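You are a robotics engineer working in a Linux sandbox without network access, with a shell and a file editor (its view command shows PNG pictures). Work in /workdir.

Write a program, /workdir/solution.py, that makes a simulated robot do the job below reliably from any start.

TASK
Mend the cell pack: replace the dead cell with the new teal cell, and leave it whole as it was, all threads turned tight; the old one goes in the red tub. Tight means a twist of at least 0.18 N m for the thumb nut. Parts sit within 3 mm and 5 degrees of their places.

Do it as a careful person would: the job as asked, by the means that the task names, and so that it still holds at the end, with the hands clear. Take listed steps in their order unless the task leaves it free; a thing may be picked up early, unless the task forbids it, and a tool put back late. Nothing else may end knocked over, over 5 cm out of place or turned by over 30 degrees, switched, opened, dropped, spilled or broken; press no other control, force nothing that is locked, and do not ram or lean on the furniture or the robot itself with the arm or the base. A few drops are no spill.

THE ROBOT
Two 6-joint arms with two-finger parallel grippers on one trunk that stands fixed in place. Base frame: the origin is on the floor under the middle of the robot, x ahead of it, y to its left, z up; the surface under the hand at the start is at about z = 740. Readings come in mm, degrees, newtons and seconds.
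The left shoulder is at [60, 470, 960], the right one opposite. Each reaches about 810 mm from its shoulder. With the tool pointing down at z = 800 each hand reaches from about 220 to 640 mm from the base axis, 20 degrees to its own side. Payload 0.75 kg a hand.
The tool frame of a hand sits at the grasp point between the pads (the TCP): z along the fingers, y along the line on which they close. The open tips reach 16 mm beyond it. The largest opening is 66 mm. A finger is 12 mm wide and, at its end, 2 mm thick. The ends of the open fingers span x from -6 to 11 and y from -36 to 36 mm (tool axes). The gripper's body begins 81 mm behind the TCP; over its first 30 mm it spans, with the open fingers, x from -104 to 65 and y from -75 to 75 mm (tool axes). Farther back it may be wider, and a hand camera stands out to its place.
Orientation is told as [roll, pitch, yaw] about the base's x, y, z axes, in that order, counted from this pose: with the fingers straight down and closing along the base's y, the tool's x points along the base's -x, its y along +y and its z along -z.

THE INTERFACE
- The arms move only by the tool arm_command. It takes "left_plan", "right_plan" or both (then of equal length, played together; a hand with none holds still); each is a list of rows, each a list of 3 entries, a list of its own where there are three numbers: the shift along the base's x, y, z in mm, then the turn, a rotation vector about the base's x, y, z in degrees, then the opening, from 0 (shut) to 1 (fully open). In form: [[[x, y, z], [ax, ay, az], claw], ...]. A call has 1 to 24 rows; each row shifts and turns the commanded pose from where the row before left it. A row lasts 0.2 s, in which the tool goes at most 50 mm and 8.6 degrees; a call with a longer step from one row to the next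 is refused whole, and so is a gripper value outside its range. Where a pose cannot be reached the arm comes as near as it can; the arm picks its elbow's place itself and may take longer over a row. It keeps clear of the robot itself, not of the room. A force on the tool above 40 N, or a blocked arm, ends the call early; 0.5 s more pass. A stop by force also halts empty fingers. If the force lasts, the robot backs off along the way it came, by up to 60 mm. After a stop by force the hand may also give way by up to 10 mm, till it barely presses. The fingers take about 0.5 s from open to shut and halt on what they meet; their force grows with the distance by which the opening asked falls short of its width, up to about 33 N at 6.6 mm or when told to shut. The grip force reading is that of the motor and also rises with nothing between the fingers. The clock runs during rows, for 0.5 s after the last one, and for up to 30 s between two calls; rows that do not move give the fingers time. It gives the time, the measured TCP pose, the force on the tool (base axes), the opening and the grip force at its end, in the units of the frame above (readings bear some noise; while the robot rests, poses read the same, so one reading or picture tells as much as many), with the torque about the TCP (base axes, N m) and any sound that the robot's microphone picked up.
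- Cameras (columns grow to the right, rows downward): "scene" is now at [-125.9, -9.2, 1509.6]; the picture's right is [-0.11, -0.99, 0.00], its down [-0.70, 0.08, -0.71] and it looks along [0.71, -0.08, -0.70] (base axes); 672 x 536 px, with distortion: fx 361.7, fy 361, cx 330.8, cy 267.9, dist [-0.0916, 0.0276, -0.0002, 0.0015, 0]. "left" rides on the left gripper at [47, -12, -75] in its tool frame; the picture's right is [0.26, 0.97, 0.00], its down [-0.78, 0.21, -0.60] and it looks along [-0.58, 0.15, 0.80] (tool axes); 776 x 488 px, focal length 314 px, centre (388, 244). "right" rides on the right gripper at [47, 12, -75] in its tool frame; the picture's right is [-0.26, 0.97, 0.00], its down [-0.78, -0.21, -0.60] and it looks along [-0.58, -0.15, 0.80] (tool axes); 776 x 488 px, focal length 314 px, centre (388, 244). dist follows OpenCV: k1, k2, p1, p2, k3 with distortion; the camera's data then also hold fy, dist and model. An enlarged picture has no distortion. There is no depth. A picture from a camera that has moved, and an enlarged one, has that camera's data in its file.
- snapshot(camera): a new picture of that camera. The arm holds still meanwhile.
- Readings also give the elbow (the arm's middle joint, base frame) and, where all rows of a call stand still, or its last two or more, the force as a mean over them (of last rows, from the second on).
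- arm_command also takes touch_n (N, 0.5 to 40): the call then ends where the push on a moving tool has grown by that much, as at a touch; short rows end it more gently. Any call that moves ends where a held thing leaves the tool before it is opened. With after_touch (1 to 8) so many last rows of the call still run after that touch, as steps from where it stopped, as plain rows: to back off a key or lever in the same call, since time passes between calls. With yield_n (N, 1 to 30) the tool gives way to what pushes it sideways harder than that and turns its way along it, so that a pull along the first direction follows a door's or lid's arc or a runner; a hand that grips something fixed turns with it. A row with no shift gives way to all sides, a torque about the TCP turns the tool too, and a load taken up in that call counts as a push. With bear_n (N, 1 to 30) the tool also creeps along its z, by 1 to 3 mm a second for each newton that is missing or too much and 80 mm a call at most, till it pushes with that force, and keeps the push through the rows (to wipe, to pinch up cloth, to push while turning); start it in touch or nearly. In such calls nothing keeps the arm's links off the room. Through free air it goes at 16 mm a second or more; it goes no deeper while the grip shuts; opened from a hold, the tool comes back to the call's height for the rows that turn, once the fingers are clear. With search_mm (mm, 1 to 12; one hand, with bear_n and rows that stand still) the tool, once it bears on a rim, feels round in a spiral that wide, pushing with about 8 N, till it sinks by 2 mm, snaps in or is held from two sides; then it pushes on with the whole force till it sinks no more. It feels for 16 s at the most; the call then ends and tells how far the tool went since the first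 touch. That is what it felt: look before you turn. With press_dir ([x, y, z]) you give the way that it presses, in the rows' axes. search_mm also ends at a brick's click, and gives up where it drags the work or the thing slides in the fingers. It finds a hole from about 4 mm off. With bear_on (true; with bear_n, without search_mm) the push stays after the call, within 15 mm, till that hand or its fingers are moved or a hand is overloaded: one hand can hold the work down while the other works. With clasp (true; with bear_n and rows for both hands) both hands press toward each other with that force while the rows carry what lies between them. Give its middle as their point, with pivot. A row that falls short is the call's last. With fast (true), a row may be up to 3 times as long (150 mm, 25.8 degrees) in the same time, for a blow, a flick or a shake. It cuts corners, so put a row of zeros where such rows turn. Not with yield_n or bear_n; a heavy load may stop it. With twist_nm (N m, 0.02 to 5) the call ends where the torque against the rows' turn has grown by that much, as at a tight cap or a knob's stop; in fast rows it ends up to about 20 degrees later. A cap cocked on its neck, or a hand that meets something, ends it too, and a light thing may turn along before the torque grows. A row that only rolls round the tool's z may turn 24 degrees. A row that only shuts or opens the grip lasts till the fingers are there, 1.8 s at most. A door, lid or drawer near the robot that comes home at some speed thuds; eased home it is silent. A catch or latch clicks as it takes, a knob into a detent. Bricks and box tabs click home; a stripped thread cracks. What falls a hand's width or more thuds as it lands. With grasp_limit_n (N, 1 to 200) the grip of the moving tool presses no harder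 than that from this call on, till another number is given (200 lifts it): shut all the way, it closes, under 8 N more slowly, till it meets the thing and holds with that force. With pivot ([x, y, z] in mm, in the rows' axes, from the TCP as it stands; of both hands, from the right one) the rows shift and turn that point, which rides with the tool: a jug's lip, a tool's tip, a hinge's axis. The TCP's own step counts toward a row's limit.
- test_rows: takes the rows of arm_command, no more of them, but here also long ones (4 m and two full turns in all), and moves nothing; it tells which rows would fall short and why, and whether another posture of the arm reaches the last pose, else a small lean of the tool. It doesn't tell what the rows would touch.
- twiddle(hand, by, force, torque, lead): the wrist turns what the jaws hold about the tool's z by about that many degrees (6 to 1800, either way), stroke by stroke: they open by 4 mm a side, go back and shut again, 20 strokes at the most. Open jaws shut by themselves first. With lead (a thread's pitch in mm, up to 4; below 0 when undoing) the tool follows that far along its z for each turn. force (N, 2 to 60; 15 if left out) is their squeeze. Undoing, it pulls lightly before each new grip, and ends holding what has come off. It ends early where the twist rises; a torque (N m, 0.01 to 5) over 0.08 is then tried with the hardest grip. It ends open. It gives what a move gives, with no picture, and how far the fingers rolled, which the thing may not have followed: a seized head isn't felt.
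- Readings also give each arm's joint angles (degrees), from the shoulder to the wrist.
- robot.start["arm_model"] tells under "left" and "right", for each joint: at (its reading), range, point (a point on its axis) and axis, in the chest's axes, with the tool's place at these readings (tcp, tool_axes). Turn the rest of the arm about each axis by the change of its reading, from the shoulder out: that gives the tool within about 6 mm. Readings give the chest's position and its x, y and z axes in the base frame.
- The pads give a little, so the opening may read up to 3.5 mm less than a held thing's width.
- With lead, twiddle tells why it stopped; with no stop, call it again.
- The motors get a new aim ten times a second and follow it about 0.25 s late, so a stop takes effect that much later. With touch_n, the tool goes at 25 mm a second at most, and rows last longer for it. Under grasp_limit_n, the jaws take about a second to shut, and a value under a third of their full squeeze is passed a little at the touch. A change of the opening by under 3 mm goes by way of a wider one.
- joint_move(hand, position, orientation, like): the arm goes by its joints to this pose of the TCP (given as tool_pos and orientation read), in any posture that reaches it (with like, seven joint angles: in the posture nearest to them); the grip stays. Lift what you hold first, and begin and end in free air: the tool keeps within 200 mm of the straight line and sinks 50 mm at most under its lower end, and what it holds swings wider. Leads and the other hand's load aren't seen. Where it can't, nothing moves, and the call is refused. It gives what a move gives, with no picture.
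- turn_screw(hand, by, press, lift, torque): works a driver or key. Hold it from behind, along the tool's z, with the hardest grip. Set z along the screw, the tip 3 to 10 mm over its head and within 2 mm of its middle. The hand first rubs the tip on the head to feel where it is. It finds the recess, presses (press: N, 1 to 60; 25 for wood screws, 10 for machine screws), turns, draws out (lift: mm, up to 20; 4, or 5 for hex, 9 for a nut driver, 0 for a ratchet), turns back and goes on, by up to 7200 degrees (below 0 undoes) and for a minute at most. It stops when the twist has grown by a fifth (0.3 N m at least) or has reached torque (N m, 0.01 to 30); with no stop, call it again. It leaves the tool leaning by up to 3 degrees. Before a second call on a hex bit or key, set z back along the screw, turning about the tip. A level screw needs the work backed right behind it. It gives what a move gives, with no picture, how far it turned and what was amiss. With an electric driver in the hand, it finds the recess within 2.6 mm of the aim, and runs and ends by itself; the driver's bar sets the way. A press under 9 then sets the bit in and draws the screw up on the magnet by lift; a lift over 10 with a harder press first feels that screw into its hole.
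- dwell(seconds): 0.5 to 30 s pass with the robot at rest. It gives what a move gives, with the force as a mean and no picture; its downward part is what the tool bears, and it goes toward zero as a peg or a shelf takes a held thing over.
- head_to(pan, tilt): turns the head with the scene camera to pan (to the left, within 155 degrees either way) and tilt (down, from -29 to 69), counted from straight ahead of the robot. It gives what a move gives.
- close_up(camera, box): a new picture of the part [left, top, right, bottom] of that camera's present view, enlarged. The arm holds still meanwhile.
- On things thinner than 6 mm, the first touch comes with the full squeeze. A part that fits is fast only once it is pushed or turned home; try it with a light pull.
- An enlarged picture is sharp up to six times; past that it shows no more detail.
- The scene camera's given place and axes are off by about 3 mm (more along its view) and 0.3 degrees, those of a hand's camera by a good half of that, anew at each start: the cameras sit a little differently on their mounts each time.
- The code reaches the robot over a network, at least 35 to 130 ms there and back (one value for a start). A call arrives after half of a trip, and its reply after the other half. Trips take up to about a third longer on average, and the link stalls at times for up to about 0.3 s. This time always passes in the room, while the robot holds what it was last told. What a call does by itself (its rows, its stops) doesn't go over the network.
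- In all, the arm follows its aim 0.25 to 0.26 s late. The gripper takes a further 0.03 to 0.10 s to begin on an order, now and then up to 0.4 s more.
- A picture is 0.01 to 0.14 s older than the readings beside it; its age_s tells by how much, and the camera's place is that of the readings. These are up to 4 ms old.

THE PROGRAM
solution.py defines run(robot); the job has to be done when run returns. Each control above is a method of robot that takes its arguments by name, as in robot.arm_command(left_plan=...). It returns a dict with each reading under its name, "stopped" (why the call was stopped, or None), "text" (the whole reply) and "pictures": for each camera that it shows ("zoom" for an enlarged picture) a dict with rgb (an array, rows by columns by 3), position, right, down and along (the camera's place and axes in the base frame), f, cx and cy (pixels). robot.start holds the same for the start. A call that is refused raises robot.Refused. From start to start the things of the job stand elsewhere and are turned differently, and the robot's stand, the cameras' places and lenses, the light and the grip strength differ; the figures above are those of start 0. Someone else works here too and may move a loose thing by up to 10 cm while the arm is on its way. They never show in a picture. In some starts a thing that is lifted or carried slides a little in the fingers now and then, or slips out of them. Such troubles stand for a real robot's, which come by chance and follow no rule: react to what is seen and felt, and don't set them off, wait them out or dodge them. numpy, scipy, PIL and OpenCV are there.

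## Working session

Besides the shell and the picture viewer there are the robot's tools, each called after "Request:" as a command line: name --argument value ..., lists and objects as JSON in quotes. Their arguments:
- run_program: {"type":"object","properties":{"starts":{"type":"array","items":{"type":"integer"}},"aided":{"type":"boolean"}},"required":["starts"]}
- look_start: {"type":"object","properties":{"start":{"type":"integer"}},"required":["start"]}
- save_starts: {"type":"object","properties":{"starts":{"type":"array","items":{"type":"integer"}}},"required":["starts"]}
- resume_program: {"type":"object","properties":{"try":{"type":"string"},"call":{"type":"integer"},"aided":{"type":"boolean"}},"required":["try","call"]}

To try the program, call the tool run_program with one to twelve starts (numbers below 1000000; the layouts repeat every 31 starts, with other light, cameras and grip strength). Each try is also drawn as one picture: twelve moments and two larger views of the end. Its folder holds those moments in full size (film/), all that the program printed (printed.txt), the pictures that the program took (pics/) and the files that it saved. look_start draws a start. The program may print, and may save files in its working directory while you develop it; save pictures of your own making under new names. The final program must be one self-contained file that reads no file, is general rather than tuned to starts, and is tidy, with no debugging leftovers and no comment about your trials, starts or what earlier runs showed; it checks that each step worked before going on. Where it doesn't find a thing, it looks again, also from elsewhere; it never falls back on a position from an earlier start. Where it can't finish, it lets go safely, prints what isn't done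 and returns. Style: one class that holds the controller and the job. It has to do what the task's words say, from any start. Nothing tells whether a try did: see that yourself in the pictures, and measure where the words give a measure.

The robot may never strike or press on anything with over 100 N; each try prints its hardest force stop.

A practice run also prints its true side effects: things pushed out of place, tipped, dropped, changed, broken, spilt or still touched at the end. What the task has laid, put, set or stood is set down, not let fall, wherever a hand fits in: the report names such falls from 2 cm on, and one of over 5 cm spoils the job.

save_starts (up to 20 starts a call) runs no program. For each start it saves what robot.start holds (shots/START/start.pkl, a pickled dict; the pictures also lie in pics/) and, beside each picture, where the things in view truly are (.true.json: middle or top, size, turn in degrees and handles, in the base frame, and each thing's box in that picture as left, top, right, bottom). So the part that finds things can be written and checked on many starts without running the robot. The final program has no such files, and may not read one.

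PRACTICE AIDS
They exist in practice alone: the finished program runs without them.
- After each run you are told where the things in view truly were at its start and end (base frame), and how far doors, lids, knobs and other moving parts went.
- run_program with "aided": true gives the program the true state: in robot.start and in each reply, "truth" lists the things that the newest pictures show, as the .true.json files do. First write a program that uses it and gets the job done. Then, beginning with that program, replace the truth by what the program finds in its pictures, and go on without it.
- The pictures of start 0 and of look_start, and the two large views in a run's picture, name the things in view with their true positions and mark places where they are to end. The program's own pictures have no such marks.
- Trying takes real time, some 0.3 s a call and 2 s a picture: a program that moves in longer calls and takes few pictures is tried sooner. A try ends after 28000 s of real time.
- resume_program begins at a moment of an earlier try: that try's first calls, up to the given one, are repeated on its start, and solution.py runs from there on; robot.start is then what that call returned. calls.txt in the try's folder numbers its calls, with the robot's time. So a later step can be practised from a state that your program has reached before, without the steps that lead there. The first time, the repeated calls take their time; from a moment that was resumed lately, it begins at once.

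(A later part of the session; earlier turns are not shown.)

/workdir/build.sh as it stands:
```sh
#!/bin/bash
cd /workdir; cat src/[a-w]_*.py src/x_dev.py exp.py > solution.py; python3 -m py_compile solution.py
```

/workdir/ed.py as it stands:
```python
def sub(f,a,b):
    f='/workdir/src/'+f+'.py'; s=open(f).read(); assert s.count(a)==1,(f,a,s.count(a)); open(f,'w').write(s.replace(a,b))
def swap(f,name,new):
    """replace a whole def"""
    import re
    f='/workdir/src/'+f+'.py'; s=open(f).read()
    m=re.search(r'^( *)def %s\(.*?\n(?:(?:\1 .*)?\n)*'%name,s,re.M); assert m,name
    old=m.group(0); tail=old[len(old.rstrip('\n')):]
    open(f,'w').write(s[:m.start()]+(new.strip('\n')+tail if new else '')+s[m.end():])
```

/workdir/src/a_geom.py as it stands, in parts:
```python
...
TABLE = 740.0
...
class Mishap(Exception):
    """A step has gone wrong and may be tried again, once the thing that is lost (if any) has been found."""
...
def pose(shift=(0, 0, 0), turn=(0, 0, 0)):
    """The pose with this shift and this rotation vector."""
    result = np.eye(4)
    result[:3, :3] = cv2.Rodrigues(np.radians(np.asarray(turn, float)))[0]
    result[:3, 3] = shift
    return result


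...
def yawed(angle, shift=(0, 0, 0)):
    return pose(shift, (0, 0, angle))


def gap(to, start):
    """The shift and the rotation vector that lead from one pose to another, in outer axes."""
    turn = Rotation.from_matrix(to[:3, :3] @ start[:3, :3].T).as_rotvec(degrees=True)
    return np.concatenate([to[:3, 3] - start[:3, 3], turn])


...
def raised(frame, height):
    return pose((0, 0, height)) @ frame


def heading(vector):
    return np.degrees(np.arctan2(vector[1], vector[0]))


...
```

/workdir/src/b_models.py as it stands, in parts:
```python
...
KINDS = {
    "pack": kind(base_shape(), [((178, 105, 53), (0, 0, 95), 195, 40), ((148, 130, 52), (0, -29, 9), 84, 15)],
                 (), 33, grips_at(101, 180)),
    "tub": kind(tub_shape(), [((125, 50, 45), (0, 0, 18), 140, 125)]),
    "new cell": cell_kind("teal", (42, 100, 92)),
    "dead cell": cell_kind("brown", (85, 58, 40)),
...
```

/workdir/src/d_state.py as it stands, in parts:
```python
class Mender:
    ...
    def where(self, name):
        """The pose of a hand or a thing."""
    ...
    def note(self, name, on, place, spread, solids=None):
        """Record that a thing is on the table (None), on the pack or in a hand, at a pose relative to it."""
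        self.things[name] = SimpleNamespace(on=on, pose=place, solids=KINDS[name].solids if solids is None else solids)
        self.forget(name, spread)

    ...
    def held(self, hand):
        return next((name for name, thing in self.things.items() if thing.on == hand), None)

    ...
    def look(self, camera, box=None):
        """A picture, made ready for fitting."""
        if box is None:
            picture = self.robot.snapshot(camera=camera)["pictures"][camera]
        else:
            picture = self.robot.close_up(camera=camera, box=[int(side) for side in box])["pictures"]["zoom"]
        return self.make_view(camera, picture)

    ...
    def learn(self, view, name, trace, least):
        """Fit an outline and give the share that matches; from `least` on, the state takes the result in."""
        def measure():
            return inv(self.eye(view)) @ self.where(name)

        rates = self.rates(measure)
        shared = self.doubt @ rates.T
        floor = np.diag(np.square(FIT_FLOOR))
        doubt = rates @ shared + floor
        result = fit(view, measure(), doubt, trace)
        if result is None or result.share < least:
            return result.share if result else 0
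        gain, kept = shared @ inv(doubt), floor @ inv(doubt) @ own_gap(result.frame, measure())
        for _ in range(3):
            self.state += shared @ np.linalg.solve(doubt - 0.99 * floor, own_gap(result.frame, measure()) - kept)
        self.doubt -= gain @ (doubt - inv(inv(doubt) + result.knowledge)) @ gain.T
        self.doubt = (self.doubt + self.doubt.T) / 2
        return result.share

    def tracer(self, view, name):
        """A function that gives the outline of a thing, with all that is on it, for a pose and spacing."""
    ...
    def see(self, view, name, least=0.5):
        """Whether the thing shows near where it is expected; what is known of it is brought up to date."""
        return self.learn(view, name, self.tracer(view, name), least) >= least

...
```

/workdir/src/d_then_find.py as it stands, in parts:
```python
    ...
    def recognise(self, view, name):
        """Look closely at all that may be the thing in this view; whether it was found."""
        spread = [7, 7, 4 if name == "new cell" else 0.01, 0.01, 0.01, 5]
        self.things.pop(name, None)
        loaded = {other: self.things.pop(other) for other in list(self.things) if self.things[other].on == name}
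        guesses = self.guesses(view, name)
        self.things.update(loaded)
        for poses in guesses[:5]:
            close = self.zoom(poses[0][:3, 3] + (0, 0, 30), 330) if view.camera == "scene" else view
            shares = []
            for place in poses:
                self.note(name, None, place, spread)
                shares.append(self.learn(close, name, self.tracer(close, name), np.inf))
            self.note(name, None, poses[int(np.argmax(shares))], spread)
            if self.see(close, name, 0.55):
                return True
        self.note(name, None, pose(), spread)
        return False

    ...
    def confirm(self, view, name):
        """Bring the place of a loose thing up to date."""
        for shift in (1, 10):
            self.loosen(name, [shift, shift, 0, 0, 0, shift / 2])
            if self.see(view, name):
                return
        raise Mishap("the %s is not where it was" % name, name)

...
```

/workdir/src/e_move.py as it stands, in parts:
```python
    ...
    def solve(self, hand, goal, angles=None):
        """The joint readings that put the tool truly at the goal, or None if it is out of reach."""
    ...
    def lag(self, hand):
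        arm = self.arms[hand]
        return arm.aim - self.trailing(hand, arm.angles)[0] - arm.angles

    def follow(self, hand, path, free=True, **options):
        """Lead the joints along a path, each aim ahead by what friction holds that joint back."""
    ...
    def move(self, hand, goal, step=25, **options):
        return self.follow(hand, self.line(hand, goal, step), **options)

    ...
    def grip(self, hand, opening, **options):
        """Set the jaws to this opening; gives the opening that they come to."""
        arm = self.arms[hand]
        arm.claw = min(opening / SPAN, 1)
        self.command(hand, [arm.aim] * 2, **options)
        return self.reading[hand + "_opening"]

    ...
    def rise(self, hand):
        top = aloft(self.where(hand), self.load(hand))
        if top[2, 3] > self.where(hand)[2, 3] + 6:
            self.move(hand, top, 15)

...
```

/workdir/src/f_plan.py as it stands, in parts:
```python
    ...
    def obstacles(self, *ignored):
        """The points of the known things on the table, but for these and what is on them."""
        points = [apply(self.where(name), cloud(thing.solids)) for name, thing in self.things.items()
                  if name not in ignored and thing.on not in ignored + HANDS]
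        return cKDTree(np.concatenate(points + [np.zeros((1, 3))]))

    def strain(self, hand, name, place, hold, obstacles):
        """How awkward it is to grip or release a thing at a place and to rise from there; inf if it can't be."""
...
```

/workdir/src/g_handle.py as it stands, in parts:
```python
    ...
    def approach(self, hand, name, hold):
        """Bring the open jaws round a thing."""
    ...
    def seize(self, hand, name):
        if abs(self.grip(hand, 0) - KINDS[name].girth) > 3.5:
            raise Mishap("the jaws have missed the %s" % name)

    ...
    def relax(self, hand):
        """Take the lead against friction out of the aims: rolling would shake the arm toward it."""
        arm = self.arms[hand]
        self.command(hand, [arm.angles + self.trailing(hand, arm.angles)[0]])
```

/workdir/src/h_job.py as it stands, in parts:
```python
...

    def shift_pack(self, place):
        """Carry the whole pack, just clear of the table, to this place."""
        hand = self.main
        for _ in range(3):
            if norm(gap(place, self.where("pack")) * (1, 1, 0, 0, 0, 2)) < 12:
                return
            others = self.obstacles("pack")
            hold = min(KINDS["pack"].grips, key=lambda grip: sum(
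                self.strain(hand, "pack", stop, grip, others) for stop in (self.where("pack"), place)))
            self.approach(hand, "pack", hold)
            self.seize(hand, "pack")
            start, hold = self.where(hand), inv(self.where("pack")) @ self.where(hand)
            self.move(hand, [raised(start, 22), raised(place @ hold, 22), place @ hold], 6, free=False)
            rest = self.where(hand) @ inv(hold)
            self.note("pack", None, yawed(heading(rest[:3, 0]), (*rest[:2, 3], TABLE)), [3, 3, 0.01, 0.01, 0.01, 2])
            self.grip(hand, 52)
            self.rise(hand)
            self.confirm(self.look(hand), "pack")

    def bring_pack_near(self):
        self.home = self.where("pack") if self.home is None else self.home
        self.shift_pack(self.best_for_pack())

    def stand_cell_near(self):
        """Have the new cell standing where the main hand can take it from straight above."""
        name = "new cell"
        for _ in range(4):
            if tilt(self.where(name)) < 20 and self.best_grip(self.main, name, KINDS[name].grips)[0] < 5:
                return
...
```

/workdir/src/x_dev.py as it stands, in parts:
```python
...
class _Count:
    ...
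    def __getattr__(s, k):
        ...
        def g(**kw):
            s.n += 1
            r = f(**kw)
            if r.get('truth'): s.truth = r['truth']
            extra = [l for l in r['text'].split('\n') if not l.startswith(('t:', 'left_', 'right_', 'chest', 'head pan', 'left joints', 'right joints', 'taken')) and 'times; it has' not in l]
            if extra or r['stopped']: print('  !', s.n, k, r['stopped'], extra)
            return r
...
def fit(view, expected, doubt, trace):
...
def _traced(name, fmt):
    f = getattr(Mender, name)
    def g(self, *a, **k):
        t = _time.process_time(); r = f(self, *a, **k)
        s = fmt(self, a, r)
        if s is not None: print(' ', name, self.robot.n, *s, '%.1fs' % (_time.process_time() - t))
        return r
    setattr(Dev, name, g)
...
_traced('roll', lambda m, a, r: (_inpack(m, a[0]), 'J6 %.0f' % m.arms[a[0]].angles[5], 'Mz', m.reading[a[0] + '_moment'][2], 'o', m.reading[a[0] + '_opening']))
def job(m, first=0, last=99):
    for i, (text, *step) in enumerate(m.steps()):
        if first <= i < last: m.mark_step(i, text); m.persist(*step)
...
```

Request:
run_program --starts '[0,1,2,5,17,29]' --aided true

```text
start 0: the program ran to its end; ended at 170 s after 100 calls; force stops 2, the hardest at 40 N; side effects: none; picture: runs/022_start0/film.png
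truly, at the start (base frame, mm): cell pack base middle [522.0, 136.0, 794.0], turned -93.0 degrees; teal cell middle [526.0, 201.0, 785.0], turned -93.0 degrees; teal cell middle [524.0, 175.0, 785.0], turned -93.0 degrees; teal cell middle [523.0, 149.0, 785.0], turned -93.0 degrees; teal cell middle [671.0, -154.0, 772.0], turned 57.0 degrees; teal cell middle [520.0, 97.0, 785.0], turned -93.0 degrees; teal cell middle [518.0, 71.0, 785.0], turned -93.0 degrees; cell spacer middle [522.0, 136.0, 805.0], turned -93.0 degrees; charge board middle [521.0, 136.0, 823.0], turned -93.0 degrees; pack cover middle [522.0, 136.0, 832.0], turned -93.0 degrees; thumb nut middle [528.0, 231.0, 844.0], turned -93.0 degrees; thumb nut middle [516.0, 40.0, 844.0], turned -93.0 degrees; dead cell middle [521.0, 123.0, 785.0], turned -93.0 degrees; red tub top [531.0, -73.0, 744.0], turned -9.0 degrees; reject tub middle [531.0, -73.0, 757.0], turned -9.0 degrees; turbine casing middle [412.0, 425.0, 762.0], turned 180.0 degrees
truly, at the end (base frame, mm): cell pack base middle [448.0, 205.0, 794.0], turned -94.0 degrees; teal cell middle [453.0, 270.0, 785.0], turned -94.0 degrees; teal cell middle [451.0, 244.0, 785.0], turned -94.0 degrees; teal cell middle [449.0, 218.0, 785.0], turned -94.0 degrees; teal cell middle [350.0, 132.0, 772.0], turned 86.0 degrees; teal cell middle [445.0, 166.0, 785.0], turned -94.0 degrees; teal cell middle [443.0, 140.0, 785.0], turned -94.0 degrees; cell spacer middle [448.0, 205.0, 805.0], turned -94.0 degrees; charge board middle [448.0, 205.0, 823.0], turned -94.0 degrees; pack cover middle [448.0, 205.0, 832.0], turned -94.0 degrees; thumb nut middle [455.0, 301.0, 844.0], turned -94.0 degrees; thumb nut middle [441.0, 109.0, 844.0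], turned -94.0 degrees; dead cell middle [447.0, 192.0, 785.0], turned -94.0 degrees; red tub top [531.0, -73.0, 744.0], turned -9.0 degrees; spacer ring middle [387.0, 532.0, 760.0], turned -90.0 degrees; spacer ring middle [445.0, 532.0, 760.0], turned -90.0 degrees

start 1: the program ran to its end; ended at 177 s after 97 calls; force stops 3, the hardest at 40 N; side effects: none; picture: runs/022_start1/film.png
truly, at the start (base frame, mm): cell pack base middle [591.0, 226.0, 794.0], turned -75.0 degrees; teal cell middle [574.0, 289.0, 785.0], turned -75.0 degrees; teal cell middle [580.0, 264.0, 785.0], turned -75.0 degrees; teal cell middle [587.0, 239.0, 785.0], turned -75.0 degrees; teal cell middle [515.0, -68.0, 772.0], turned -140.0 degrees; teal cell middle [601.0, 188.0, 785.0], turned -75.0 degrees; teal cell middle [608.0, 163.0, 785.0], turned -75.0 degrees; cell spacer middle [591.0, 226.0, 805.0], turned -75.0 degrees; charge board middle [590.0, 226.0, 823.0], turned -75.0 degrees; pack cover middle [591.0, 226.0, 832.0], turned -75.0 degrees; thumb nut middle [565.0, 319.0, 844.0], turned -75.0 degrees; thumb nut middle [616.0, 134.0, 844.0], turned -75.0 degrees; dead cell middle [594.0, 214.0, 785.0], turned -75.0 degrees; red tub top [432.0, -28.0, 744.0], turned -90.0 degrees; reject tub middle [432.0, -28.0, 757.0], turned -90.0 degrees; cell holder middle [587.0, -28.0, 750.0], turned -90.0 degrees
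truly, at the end (base frame, mm): cell pack base middle [486.0, 293.0, 794.0], turned -75.0 degrees; teal cell middle [470.0, 356.0, 785.0], turned -75.0 degrees; teal cell middle [477.0, 331.0, 785.0], turned -75.0 degrees; teal cell middle [483.0, 305.0, 785.0], turned -75.0 degrees; teal cell middle [350.0, 86.0, 772.0], turned -101.0 degrees; teal cell middle [496.0, 255.0, 785.0], turned -75.0 degrees; teal cell middle [503.0, 230.0, 785.0], turned -75.0 degrees; cell spacer middle [486.0, 293.0, 805.0], turned -75.0 degrees; charge board middle [486.0, 293.0, 823.0], turned -75.0 degrees; pack cover middle [486.0, 293.0, 832.0], turned -75.0 degrees; thumb nut middle [462.0, 386.0, 844.0], turned -75.0 degrees; thumb nut middle [510.0, 200.0, 844.0], turned -75.0 degrees; dead cell middle [490.0, 280.0, 785.0], turned -75.0 degrees; red tub top [432.0, -28.0, 744.0], turned -90.0 degrees; turbine casing middle [412.0, 625.0, 762.0], turned -180.0 degrees; spacer ring middle [387.0, 732.0, 760.0], turned -90.0 degrees

start 2: the program ran to its end; ended at 163 s after 94 calls; force stops 3, the hardest at 40 N; side effects: none; picture: runs/022_start2/film.png
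truly, at the start (base frame, mm): cell pack base middle [491.0, 88.0, 794.0], turned -110.0 degrees; teal cell middle [514.0, 149.0, 785.0], turned -110.0 degrees; teal cell middle [505.0, 124.0, 785.0], turned -110.0 degrees; teal cell middle [496.0, 100.0, 785.0], turned -110.0 degrees; teal cell middle [570.0, -81.0, 781.0], turned -5.0 degrees; teal cell middle [478.0, 51.0, 785.0], turned -110.0 degrees; teal cell middle [468.0, 27.0, 785.0], turned -110.0 degrees; cell spacer middle [491.0, 88.0, 805.0], turned -110.0 degrees; charge board middle [491.0, 88.0, 823.0], turned -110.0 degrees; pack cover middle [491.0, 88.0, 832.0], turned -110.0 degrees; thumb nut middle [525.0, 178.0, 844.0], turned -110.0 degrees; thumb nut middle [458.0, -2.0, 844.0], turned -110.0 degrees; dead cell middle [487.0, 75.0, 785.0], turned -110.0 degrees; red tub top [382.0, -128.0, 744.0], turned -90.0 degrees; reject tub middle [382.0, -128.0, 757.0], turned -90.0 degrees; cell holder middle [576.0, -135.0, 750.0], turned -91.0 degrees
truly, at the end (base frame, mm): cell pack base middle [427.0, 154.0, 794.0], turned -111.0 degrees; teal cell middle [450.0, 215.0, 785.0], turned -111.0 degrees; teal cell middle [441.0, 190.0, 785.0], turned -111.0 degrees; teal cell middle [432.0, 166.0, 785.0], turned -111.0 degrees; teal cell middle [301.0, 115.0, 772.0], turned 18.0 degrees; teal cell middle [413.0, 117.0, 785.0], turned -111.0 degrees; teal cell middle [404.0, 93.0, 785.0], turned -111.0 degrees; cell spacer middle [427.0, 154.0, 805.0], turned -111.0 degrees; charge board middle [427.0, 154.0, 823.0], turned -111.0 degrees; pack cover middle [427.0, 154.0, 832.0], turned -111.0 degrees; thumb nut middle [461.0, 244.0, 844.0], turned -111.0 degrees; thumb nut middle [393.0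, 64.0, 844.0], turned -111.0 degrees; dead cell middle [423.0, 142.0, 785.0], turned -111.0 degrees; red tub top [382.0, -128.0, 744.0], turned -90.0 degrees; turbine casing middle [362.0, 525.0, 762.0], turned -180.0 degrees; spacer ring middle [337.0, 632.0, 760.0], turned -90.0 degrees

start 5: the program ran to its end; ended at 98 s after 35 calls; force stops 0; side effects: none; picture: runs/022_start5/film.png
truly, at the start (base frame, mm): cell pack base middle [475.0, 215.0, 794.0], turned -106.0 degrees; teal cell middle [494.0, 278.0, 785.0], turned -106.0 degrees; teal cell middle [486.0, 253.0, 785.0], turned -106.0 degrees; teal cell middle [479.0, 228.0, 785.0], turned -106.0 degrees; teal cell middle [639.0, 115.0, 772.0], turned 174.0 degrees; teal cell middle [464.0, 178.0, 785.0], turned -106.0 degrees; teal cell middle [457.0, 153.0, 785.0], turned -106.0 degrees; cell spacer middle [475.0, 215.0, 805.0], turned -106.0 degrees; charge board middle [475.0, 216.0, 823.0], turned -106.0 degrees; pack cover middle [475.0, 215.0, 832.0], turned -106.0 degrees; thumb nut middle [502.0, 308.0, 844.0], turned -106.0 degrees; thumb nut middle [449.0, 123.0, 844.0], turned -106.0 degrees; dead cell middle [472.0, 203.0, 785.0], turned -106.0 degrees; red tub top [432.0, -28.0, 744.0], turned -90.0 degrees; reject tub middle [432.0, -28.0, 757.0], turned -90.0 degrees; cell holder middle [587.0, -28.0, 750.0], turned -90.0 degrees
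truly, at the end (base frame, mm): cell pack base middle [475.0, 215.0, 794.0], turned -106.0 degrees; teal cell middle [494.0, 278.0, 785.0], turned -106.0 degrees; teal cell middle [486.0, 253.0, 785.0], turned -106.0 degrees; teal cell middle [479.0, 228.0, 785.0], turned -106.0 degrees; teal cell middle [353.0, 173.0, 772.0], turned -70.0 degrees; teal cell middle [464.0, 178.0, 785.0], turned -106.0 degrees; teal cell middle [457.0, 153.0, 785.0], turned -106.0 degrees; cell spacer middle [475.0, 215.0, 805.0], turned -106.0 degrees; charge board middle [475.0, 216.0, 823.0], turned -106.0 degrees; pack cover middle [475.0, 215.0, 832.0], turned -106.0 degrees; thumb nut middle [502.0, 308.0, 844.0], turned -106.0 degrees; thumb nut middle [449.0, 123.0, 844.0], turned -106.0 degrees; dead cell middle [472.0, 203.0, 785.0], turned -106.0 degrees; red tub top [432.0, -28.0, 744.0], turned -90.0 degrees; reject tub middle [432.0, -28.0, 757.0], turned -90.0 degrees; cell holder middle [587.0, -28.0, 750.0], turned -90.0 degrees

start 17: the program ran to its end; ended at 113 s after 47 calls; force stops 0; side effects: none; picture: runs/022_start17/film.png
truly, at the start (base frame, mm): cell pack base middle [455.0, 97.0, 794.0], turned -117.0 degrees; teal cell middle [485.0, 154.0, 785.0], turned -117.0 degrees; teal cell middle [473.0, 131.0, 785.0], turned -117.0 degrees; teal cell middle [461.0, 108.0, 785.0], turned -117.0 degrees; teal cell middle [622.0, 148.0, 772.0], turned -23.0 degrees; teal cell middle [437.0, 62.0, 785.0], turned -117.0 degrees; teal cell middle [425.0, 39.0, 785.0], turned -117.0 degrees; cell spacer middle [455.0, 97.0, 805.0], turned -117.0 degrees; charge board middle [455.0, 97.0, 823.0], turned -117.0 degrees; pack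 cover middle [455.0, 97.0, 832.0], turned -117.0 degrees; thumb nut middle [499.0, 182.0, 844.0], turned -117.0 degrees; thumb nut middle [411.0, 11.0, 844.0], turned -117.0 degrees; dead cell middle [449.0, 85.0, 785.0], turned -117.0 degrees; red tub top [382.0, -128.0, 744.0], turned -90.0 degrees; reject tub middle [382.0, -128.0, 757.0], turned -90.0 degrees; cell holder middle [537.0, -128.0, 750.0], turned -90.0 degrees
truly, at the end (base frame, mm): cell pack base middle [430.0, 138.0, 794.0], turned -118.0 degrees; teal cell middle [461.0, 195.0, 785.0], turned -118.0 degrees; teal cell middle [448.0, 172.0, 785.0], turned -118.0 degrees; teal cell middle [436.0, 149.0, 785.0], turned -118.0 degrees; teal cell middle [309.0, 111.0, 772.0], turned 44.0 degrees; teal cell middle [411.0, 103.0, 785.0], turned -118.0 degrees; teal cell middle [399.0, 80.0, 785.0], turned -118.0 degrees; cell spacer middle [430.0, 138.0, 805.0], turned -118.0 degrees; charge board middle [429.0, 138.0, 823.0], turned -118.0 degrees; pack cover middle [430.0, 138.0, 832.0], turned -118.0 degrees; thumb nut middle [475.0, 222.0, 844.0], turned -118.0 degrees; thumb nut middle [384.0, 53.0, 844.0], turned -118.0 degrees; dead cell middle [423.0, 126.0, 785.0], turned -118.0 degrees; red tub top [382.0, -128.0, 744.0], turned -90.0 degrees; reject tub middle [382.0, -128.0, 757.0], turned -90.0 degrees; cell holder middle [537.0, -128.0, 750.0], turned -90.0 degrees

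start 29: the program ran to its end; ended at 128 s after 68 calls; force stops 1, the hardest at 40 N; side effects: none; picture: runs/022_start29/film.png
truly, at the start (base frame, mm): cell pack base middle [421.0, 50.0, 794.0], turned -57.0 degrees; teal cell middle [386.0, 104.0, 785.0], turned -57.0 degrees; teal cell middle [400.0, 83.0, 785.0], turned -57.0 degrees; teal cell middle [414.0, 61.0, 785.0], turned -57.0 degrees; teal cell middle [531.0, -105.0, 772.0], turned 59.0 degrees; teal cell middle [442.0, 17.0, 785.0], turned -57.0 degrees; teal cell middle [456.0, -5.0, 785.0], turned -57.0 degrees; cell spacer middle [421.0, 50.0, 805.0], turned -57.0 degrees; charge board middle [421.0, 49.0, 823.0], turned -57.0 degrees; pack cover middle [421.0, 50.0, 832.0], turned -57.0 degrees; thumb nut middle [369.0, 130.0, 844.0], turned -57.0 degrees; thumb nut middle [473.0, -31.0, 844.0], turned -57.0 degrees; dead cell middle [428.0, 39.0, 785.0], turned -57.0 degrees; red tub top [382.0, -228.0, 744.0], turned -90.0 degrees; reject tub middle [382.0, -228.0, 757.0], turned -90.0 degrees; cell holder middle [537.0, -228.0, 750.0], turned -90.0 degrees
truly, at the end (base frame, mm): cell pack base middle [362.0, 177.0, 794.0], turned -57.0 degrees; teal cell middle [327.0, 231.0, 785.0], turned -57.0 degrees; teal cell middle [341.0, 210.0, 785.0], turned -57.0 degrees; teal cell middle [355.0, 188.0, 785.0], turned -57.0 degrees; teal cell middle [304.0, 42.0, 772.0], turned 74.0 degrees; teal cell middle [383.0, 144.0, 785.0], turned -57.0 degrees; teal cell middle [397.0, 122.0, 785.0], turned -57.0 degrees; cell spacer middle [362.0, 177.0, 805.0], turned -57.0 degrees; charge board middle [361.0, 176.0, 823.0], turned -57.0 degrees; pack cover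 middle [362.0, 177.0, 832.0], turned -57.0 degrees; thumb nut middle [310.0, 258.0, 844.0], turned -57.0 degrees; thumb nut middle [413.0, 96.0, 844.0], turned -57.0 degrees; dead cell middle [369.0, 166.0, 785.0], turned -57.0 degrees; red tub top [382.0, -228.0, 744.0], turned -90.0 degrees; spacer ring middle [337.0, 532.0, 760.0], turned -90.0 degrees; spacer ring middle [395.0, 532.0, 760.0], turned -90.0 degrees
```

```bash
cd /workdir; W=150 ./lg 22_0
```

```text
MARK 0 find the things 0 t 0.0
 fit 6 scene pack 951 0.84 [2.5 -4.4 -0.5 0. 0.2 -0.3]
 fit 6 scene pack 1052 0.87 [-2.5 4.4 -0.4 -0. -0.2 -0.3]
 fit 6 scene pack 1052 0.87 [-2.5 4.4 -0.4 -0. -0.2 -0.3]
 fit 8 scene tub 712 0.95 [0.8 -0. 0.2 -0. 0.1 0.2]
 fit 8 scene tub 354 0.48 [9.9 -10.6 -0.1 0. 0. 0.2]
 fit 8 scene tub 712 0.95 [0.8 -0. 0.2 -0. 0.1 0.2]
 fit 9 scene new cell 65 0.93 [-5. -0.1 -0.2 0. 0. -1.9]
 fit 9 scene new cell 67 0.92 [5.1 0.1 -0.3 -0. -0. 1.9]
 fit 9 scene new cell 47 0.66 [-0.4 0.1 -0.4 0.7 0. 0.]
 fit 9 scene new cell 49 0.68 [-0.6 0.7 1.3 0.7 -0. -0.]
 fit 9 scene new cell 65 0.93 [-5. -0.1 -0.2 0. 0. -1.9]
MARK 1 pick out the dead cell 10 t 11.7
 fit 12 left left 101 0.84 [0.2 -0.4 -1.3 0.1 0. -0.1]
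 fit 12 left pack 583 0.95 [2.2 3.7 0.5 2.7 1.9 -2.8]
 tealness 12 27:0.54 27:0.55 27:0.61 25:-0.09 23:0.65 23:0.67 0.0s
 fit 14 left left 117 0.97 [0. -0. 0. 0. 0. 0.]
 fit 14 left pack 493 0.88 [0.4 0.8 0.1 0.1 -0.1 -0.]
 tealness 14 0:0.00 34:0.58 35:0.64 34:-0.14 35:0.64 35:0.66 0.0s
 fit 16 left left 97 0.81 [0. 0. 0. 0. 0. 0.]
 fit 16 left pack 532 0.94 [-0.6 -0.1 0.1 0. 0.1 0.]
 tealness 16 29:0.61 30:0.61 30:0.60 31:-0.16 30:0.64 0:0.00 0.0s
 fit 18 left left 120 1.00 [0. -0. -0.1 0. 0. -0.]
 fit 18 left pack 475 0.95 [-0.6 -1.3 0.2 -0. -0.1 -0.]
 tealness 18 0:0.00 0:0.00 0:0.00 0:0.00 0:0.00 0:0.00 0.0s
MARK 2 bring the pack within reach 18 t 35.0
 best_for_pack 18 [-70. 70. 0. 0. 0. 0.] 0.8s
 fit 21 left pack 519 0.97 [0.2 -0.2 -0.2 -0. -0. 0.1]
 settle 22 6 [1.3 1. 0.1] [-1. 0.8 0.4 -0.8 -0.9 -0.]
 approach 28 left pack [521. 135. 841.] yaw -93 lean 1 [38. 54. 45. -3. 81. -58.] 0.6s
 seize 29 32.8 33.2 0.0s
 ! 30 arm_command stopped in row 7 (left hand): the force on the tool passed its limit at 40 N (the readings are from after the stop); the commanded p
the left arm was stopped in row 7 (left hand): the force on the tool passed its limit at 40 N (the readings are from after the stop); the commanded po
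 ! 31 arm_command None ['stops so far: 1, the hardest at 40 N']
 ! 32 arm_command None ['stops so far: 1, the hardest at 40 N']
 best_for_pack 32 [-70. 70. 0. 0. 0. 0.] 0.8s
 ! 33 arm_command None ['stops so far: 1, the hardest at 40 N']
 ! 34 arm_command None ['stops so far: 1, the hardest at 40 N']
 fit 35 left pack 130 0.23 [2. -1.4 0.2 -0. -0. -0.]
 fit 35 left pack 514 0.98 [-6.9 -10.8 0.1 0. -0. -0.4]
 ! 36 arm_command None ['stops so far: 1, the hardest at 40 N']
 ! 37 arm_command None ['stops so far: 1, the hardest at 40 N']
 ! 38 arm_command None ['stops so far: 1, the hardest at 40 N']
 ! 39 arm_command None ['stops so far: 1, the hardest at 40 N']
 ! 40 arm_command None ['stops so far: 1, the hardest at 40 N']
 ! 41 arm_command None ['stops so far: 1, the hardest at 40 N']
 ! 42 arm_command None ['stops so far: 1, the hardest at 40 N']
 ! 43 arm_command None ['stops so far: 1, the hardest at 40 N']
 ! 44 arm_command None ['stops so far: 1, the hardest at 40 N']
 ! 45 arm_command None ['stops so far: 1, the hardest at 40 N']
 ! 46 arm_command None ['stops so far: 1, the hardest at 40 N']
 settle 37 9 [-0.8 1. 1.9] [-1.5 0.8 0.1 -0.8 -0.9 -0.4]
 approach 46 left pack [511. 142. 841.] yaw -93 lean 1 [37. 50. 53. -3. 77. -58.] 2.0s
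 ! 47 arm_command None ['stops so far: 1, the hardest at 40 N']
 seize 47 32.8 33.1 0.0s
 ! 48 arm_command stopped in row 7 (left hand): the force on the tool passed its limit at 40 N (the readings are from after the stop); the commanded p
the left arm was stopped in row 7 (left hand): the force on the tool passed its limit at 40 N (the readings are from after the stop); the commanded po
 ! 49 arm_command None ['stops so far: 2, the hardest at 40 N']
 ! 50 arm_command None ['stops so far: 2, the hardest at 40 N']
 best_for_pack 50 [-60. 60. 0. 0. 0. 0.] 0.7s
 ! 51 arm_command None ['stops so far: 2, the hardest at 40 N']
 ! 52 arm_command None ['stops so far: 2, the hardest at 40 N']
 fit 53 left pack 160 0.26 [3.1 -1.2 0.1 -0. -0. 0.]
 fit 53 left pack 542 0.99 [-5.9 -8.5 0. -0. -0. -0.5]
 ! 54 arm_command None ['stops so far: 2, the hardest at 40 N']
 ! 55 arm_command None ['stops so far: 2, the hardest at 40 N']
 ! 56 arm_command None ['stops so far: 2, the hardest at 40 N']
 ! 57 arm_command None ['stops so far: 2, the hardest at 40 N']
 ! 58 arm_command None ['stops so far: 2, the hardest at 40 N']
 settle 55 3 [-1.4 -0.2 1.] [-0.1 0.2 0.9 -0.2 -0.9 -0.4]
 approach 58 left pack [502. 149. 840.] yaw -94 lean 1 [37. 47. 59. -3. 74. -59.] 1.4s
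 ! 59 arm_command None ['stops so far: 2, the hardest at 40 N']
 seize 59 32.8 33.1 0.0s
 ! 60 arm_command None ['stops so far: 2, the hardest at 40 N']
 ! 61 arm_command None ['stops so far: 2, the hardest at 40 N']
 ! 62 arm_command None ['stops so far: 2, the hardest at 40 N']
 fit 63 left pack 568 0.98 [1.1 1.1 0. -0. -0. 0.1]
MARK 3 bring the new cell within reach 63 t 103.8
 best_spot 63 right new cell 0.7 [350. 115. 740.] yaw -165 lean 0 0.5s
 ! 64 arm_command None ['stops so far: 2, the hardest at 40 N']
 ! 65 arm_command None ['stops so far: 2, the hardest at 40 N']
 fit 66 right right 114 0.95 [3.7 2.2 -2.1 -0.1 0. 0.1]
 fit 66 right tub 351 0.97 [0.4 -4.8 1.8 -1.8 -1.6 -2.2]
 fit 66 right pack None
 ! 67 arm_command None ['stops so far: 2, the hardest at 40 N']
 fit 68 right right 120 1.00 [0. 0. -0. -0. 0. 0.]
 fit 68 right tub 432 1.00 [0.3 0.5 -0.1 0.1 0.1 -0.]
 fit 68 right pack None
 ! 69 arm_command None ['stops so far: 2, the hardest at 40 N']
 fit 70 right right 120 1.00 [0. -0. -0. -0. 0. 0.]
 fit 70 right tub 284 0.98 [0.7 -0.3 1. -0.3 0.2 -0.]
 fit 70 right pack 286 0.79 [-0.6 -0.4 0.7 -0. 0.1 -0.1]
 ! 71 arm_command None ['stops so far: 2, the hardest at 40 N']
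 ! 72 arm_command None ['stops so far: 2, the hardest at 40 N']
 fit 73 right new cell 15 1.00 [0.5 0.8 -1.5 0.1 -0.1 0.]
 ! 74 arm_command None ['stops so far: 2, the hardest at 40 N']
 fit 75 right new cell 85 0.94 [0.7 0.4 1.4 -0. 0.1 -0.2]
 ! 76 arm_command None ['stops so far: 2, the hardest at 40 N']
 ! 77 arm_command None ['stops so far: 2, the hardest at 40 N']
 ! 78 arm_command None ['stops so far: 2, the hardest at 40 N']
 ! 79 arm_command None ['stops so far: 2, the hardest at 40 N']
 ! 80 arm_command None ['stops so far: 2, the hardest at 40 N']
 ! 81 arm_command None ['stops so far: 2, the hardest at 40 N']
 ! 82 arm_command None ['stops so far: 2, the hardest at 40 N']
 ! 83 arm_command None ['stops so far: 2, the hardest at 40 N']
 ! 84 arm_command None ['stops so far: 2, the hardest at 40 N']
 ! 85 arm_command None ['stops so far: 2, the hardest at 40 N']
 ! 86 arm_command None ['stops so far: 2, the hardest at 40 N']
 settle 76 10 [2. 0.5 1.1] [1.4 -0.6 2.4 -2.4 1.1 -0.5]
 approach 86 right new cell [664. -156. 800.] yaw 33 lean 38 [25. 56. 57. 13. 29. -13.] 0.6s
 ! 87 arm_command None ['stops so far: 2, the hardest at 40 N']
 seize 87 16.6 33.2 0.0s
 ! 88 arm_command None ['stops so far: 2, the hardest at 40 N']
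 fit 89 right new cell 64 0.83 [-0.5 -0.6 0.5 -0.3 0.5 -0.]
 best_spot 89 right new cell 0.7 [350. 130. 740.] yaw -165 lean 0 0.4s
 ! 90 arm_command None ['stops so far: 2, the hardest at 40 N']
 ! 91 arm_command None ['stops so far: 2, the hardest at 40 N']
 fit 92 right new cell 71 1.00 [0. -0.1 0. -0.2 0.2 0.]
 ! 93 arm_command None ['stops so far: 2, the hardest at 40 N']
 settle 93 0 [2.3 0.1 1.2] [2.3 0.1 1.2 -0.2 -0.2 -0.7]
 ! 94 arm_command None ['stops so far: 2, the hardest at 40 N']
 ! 95 arm_command None ['stops so far: 2, the hardest at 40 N']
 ! 96 arm_command None ['stops so far: 2, the hardest at 40 N']
 fit 97 right new cell 76 0.96 [0.2 0.7 0.2 -0. 0. 0.]
 ! 98 arm_command None ['stops so far: 2, the hardest at 40 N']
 ! 99 arm_command None ['stops so far: 2, the hardest at 40 N']
 ! 100 arm_command None ['stops so far: 2, the hardest at 40 N']
MARK end 100 t 169.9
cpu 27.607729579
```

```bash
cd /workdir && sed -i "s/'right joints', 'taken'/'right joints', 'taken', 'stops so far', 'stopped in'/" src/x_dev.py && grep -h "^ *30\b\|^ *48\b" runs/022_start0/calls.txt | cut -c1-600; cat > exp.py <<'E'
RESUME=('022_start0',18)
def experiment(m):
    h='left'; a=m.arms[h]
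    def sh(t):
        r=m.reading; b=[x for x in m.robot.truth if x['name']=='cell pack base'][0]
        print(t,m.robot.n,gap(m.where(h),T0).round(1),'F',r[h+'_contact_force'],'lag',m.lag(h).round(1),b['centre'],b['foot_top_z'][0],b['tilt'])
    m.approach(h,'pack',KINDS['pack'].grips[0]); m.seize(h,'pack'); T0=m.where(h); sh('grip')
    for z in range(8,49,8): m.follow(h,[m.solve(h,raised(T0,z))],free=False); sh('up %d'%z)
    for d in range(5,31,5): m.follow(h,[m.solve(h,pose((-d,d,48))@T0)],free=False); sh('side %d'%d)
    for z in range(40,-1,-8): m.follow(h,[m.solve(h,pose((-30,30,z))@T0)],free=False); sh('down %d'%z)
E
./build.sh
```

```text
30 54.2 s arm_command
48 80.5 s arm_command
```

Request:
resume_program --try "022_start0" --call 18 --aided true

```text
start 0: the program ran to its end; ended at 55 s after 16 calls; force stops 1, the hardest at 40 N; side effects: pack cover is still touched; picture: runs/023_start0/film.png
truly, at the start (base frame, mm): cell pack base middle [522.0, 136.0, 794.0], turned -93.0 degrees; teal cell middle [526.0, 201.0, 785.0], turned -93.0 degrees; teal cell middle [524.0, 175.0, 785.0], turned -93.0 degrees; teal cell middle [523.0, 149.0, 785.0], turned -93.0 degrees; teal cell middle [671.0, -154.0, 772.0], turned 57.0 degrees; teal cell middle [520.0, 97.0, 785.0], turned -93.0 degrees; teal cell middle [518.0, 71.0, 785.0], turned -93.0 degrees; cell spacer middle [522.0, 136.0, 805.0], turned -93.0 degrees; charge board middle [521.0, 136.0, 823.0], turned -93.0 degrees; pack cover middle [522.0, 136.0, 832.0], turned -93.0 degrees; thumb nut middle [528.0, 231.0, 844.0], turned -93.0 degrees; thumb nut middle [516.0, 40.0, 844.0], turned -93.0 degrees; dead cell middle [521.0, 123.0, 785.0], turned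 -93.0 degrees; red tub top [531.0, -73.0, 744.0], turned -9.0 degrees; reject tub middle [531.0, -73.0, 757.0], turned -9.0 degrees; turbine casing middle [412.0, 425.0, 762.0], turned 180.0 degrees
truly, at the end (base frame, mm): cell pack base middle [509.0, 147.0, 800.0], turned -93.0 degrees; teal cell middle [513.0, 212.0, 794.0], turned -93.0 degrees; teal cell middle [511.0, 186.0, 793.0], turned -93.0 degrees; teal cell middle [510.0, 160.0, 792.0], turned -93.0 degrees; teal cell middle [671.0, -154.0, 772.0], turned 57.0 degrees; teal cell middle [507.0, 108.0, 790.0], turned -93.0 degrees; teal cell middle [505.0, 82.0, 789.0], turned -93.0 degrees; cell spacer middle [510.0, 146.0, 811.0], turned -93.0 degrees; charge board middle [511.0, 146.0, 829.0], turned -93.0 degrees; pack cover middle [512.0, 145.0, 838.0], turned -93.0 degrees; thumb nut middle [518.0, 241.0, 854.0], turned -93.0 degrees; thumb nut middle [507.0, 49.0, 847.0], turned -93.0 degrees; dead cell middle [508.0, 134.0, 791.0], turned -93.0 degrees; red tub top [531.0, -73.0, 744.0], turned -9.0 degrees; reject tub middle [531.0, -73.0, 757.0], turned -9.0 degrees; turbine cover middle [577.0, 415.0, 751.0], turned 0.0 degrees
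EXC Mishap('the left arm was stopped in row 2 (left hand): the force on the tool passed its limit at 40 N (the readings are from after the stop); the commanded pose is now the measured one')
```

```bash
cd /workdir; W=190 ./lg 23
```

```text
 fit 21 left pack 554 0.97 [0.3 -0.2 -0.3 -0. -0. 0.1]
 settle 22 4 [1.3 1.3 0.1] [-0.6 1.2 0.4 -0.7 -0.9 0.1]
 approach 26 left pack [521. 134. 841.] yaw -93 lean 1 [38. 54. 45. -3. 80. -58.] 0.6s
 seize 27 32.7 33.1 0.0s
grip 27 [0. 0. 0. 0. 0. 0.] F [-4.8, 3.1, -6.3] lag [0. -1.7 0.8 -0.3 -0.6 0.3] [522.0, 136.0, 794.0] 740.0 0
up 8 28 [0.5 -0. 8.1 0.1 0.1 -0.1] F [2.3, -2.4, -12.8] lag [0. -1.7 0.2 -0.1 -0.3 0.3] [523.0, 136.0, 802.0] 748.0 0
up 16 29 [-1.4 1. 8.3 0.5 0.7 -0.1] F [-6.6, 4.5, -18.2] lag [0.2 -2.1 -0.6 -0.1 0.2 0.3] [520.0, 137.0, 802.0] 747.0 1
up 24 30 [-3. 2.3 10.5 0.8 1.2 -0.1] F [-9.1, 8.1, -19.3] lag [0.2 -2.3 -1.3 -0.1 0.5 0.3] [519.0, 138.0, 805.0] 748.0 2
up 32 31 [-3.2 2.2 15.6 0.9 1.3 -0.1] F [-2.8, 2.9, -19.0] lag [0.2 -2.6 -1.4 -0.1 0.6 0.3] [518.0, 139.0, 810.0] 753.0 2
up 40 32 [-3.3 2.1 22.1 1. 1.4 -0.1] F [-7.2, 5.6, -19.6] lag [0.2 -2.7 -1.4 -0.2 0.7 0.3] [518.0, 139.0, 816.0] 759.0 2
up 48 33 [-4. 2.5 26.9 1.2 1.6 0.2] F [-5.3, 2.6, -19.7] lag [0.1 -2.7 -2. -0.1 1. -0.] [517.0, 139.0, 821.0] 764.0 2
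 ! 34 arm_command stopped in row 2 (left hand): the force on the tool passed its limit at 40 N (the readings are from after the stop); the commanded pose is now the measured one []
Traceback (most recent call last):
 File "solution.py", line 1587, in run
 try: experiment(m)
 ~~~~~~~~~~^^^
 File "solution.py", line 1599, in experiment
 for d in range(5,31,5): m.follow(h,[m.solve(h,pose((-d,d,48))@T0)],free=False); sh('side %d'%d)
 ~~~~~~~~^^^^^^^^^^^^^^^^^^^^^^^^^^^^^^^^^^^^^^^^^^^^^^
 File "solution.py", line 935, in follow
 done = self.command(hand, aims + aims[-1:], **options)
 File "solution.py", line 1544, in command
 r = Mender.command(self, hand, aims, **o); a = self.arms[hand]
 File "solution.py", line 911, in command
 raise Mishap("the %s arm was %s" % (hand, stopped))
<run_path>.Mishap: the left arm was stopped in row 2 (left hand): the force on the tool passed its limit at 40 N (the readings are from after the stop); the commanded pose is now the measure
MARK end 34 t 55.0
cpu 1.397179674
```

```bash
cd /workdir && wc -l src/*.py && python3 - <<'E'
from ed import *
swap('h_job','shift_pack','''
    def shift_pack(self, place):
        """Slide the whole pack, held by its cover, to this place."""
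        def miss(frame):
            return gap(place, frame) * (1, 1, 0, 0, 0, 1)

        hand = self.main
        for _ in range(4):
            if norm(miss(self.where("pack"))) < 9:
                return
            others = self.obstacles("pack")
            hold = min(KINDS["pack"].grips, key=lambda grip: sum(
                self.strain(hand, "pack", stop, grip, others) for stop in (self.where("pack"), place)))
            self.approach(hand, "pack", hold)
            self.seize(hand, "pack")
            hold = inv(self.where("pack")) @ self.where(hand)
            self.move(hand, raised(place @ hold, 3), 5, free=False)
            # The soft arm falls short by what it takes to slide the pack.
            short = miss(self.where(hand) @ inv(hold))
            self.move(hand, pose(short[:3]) @ raised(place @ yawed(short[5]) @ hold, 3), 5, free=False)
            self.relax(hand)
            rest = self.where(hand) @ inv(hold)
            self.note("pack", None, yawed(heading(rest[:3, 0]), (*rest[:2, 3], TABLE)), [3, 3, 0.01, 0.01, 0.01, 2])
            self.grip(hand, 52)
            self.rise(hand)
            self.confirm(self.look(hand), "pack")
        raise Mishap("the pack does not slide to its place")
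''')
sub('d_state','''        """Fit an outline and give the share that matches; from `least` on, the state takes the result in."""''','''        """Fit an outline; if at least this share of it matches, the state takes the result in."""''')
sub('d_state','''        result = fit(view, measure(), doubt, trace)
        if result is None or result.share < least:
            return result.share if result else 0
''','''        result = fit(view, measure(), doubt, trace) or SimpleNamespace(matched=0, share=0)
        if result.share < least:
            return result
''')
sub('d_state','''        return result.share

''','''        return result

''')
sub('d_state','least) >= least','least).share >= least')
sub('d_then_find','''            shares = []
''','''            merits = []
''')
sub('d_then_find','''                shares.append(self.learn(close, name, self.tracer(close, name), np.inf))
            self.note(name, None, poses[int(np.argmax(shares))], spread)''','''                result = self.learn(close, name, self.tracer(close, name), np.inf)
                merits.append(result.matched * result.share ** 2)
            self.note(name, None, poses[int(np.argmax(merits))], spread)''')
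sub('x_dev',"def job(m","_traced('move', lambda m, a, r: (m.reading[a[0] + '_contact_force'], gap(a[1], m.where(a[0])).round(1)) if abs(m.reading[a[0] + '_opening'] - 33) < 2 and not m.held(a[0]) else None)\ndef job(m")
E
cat > exp.py <<'E'
RESUME=None
def experiment(m): job(m)
E
./build.sh
```

```text
  116 src/a_geom.py
  133 src/b_models.py
  243 src/c_vision.py
  233 src/d_state.py
  124 src/d_then_find.py
  175 src/e_move.py
  113 src/f_plan.py
  157 src/g_handle.py
  203 src/h_job.py
   93 src/x_dev.py
 1590 total
```

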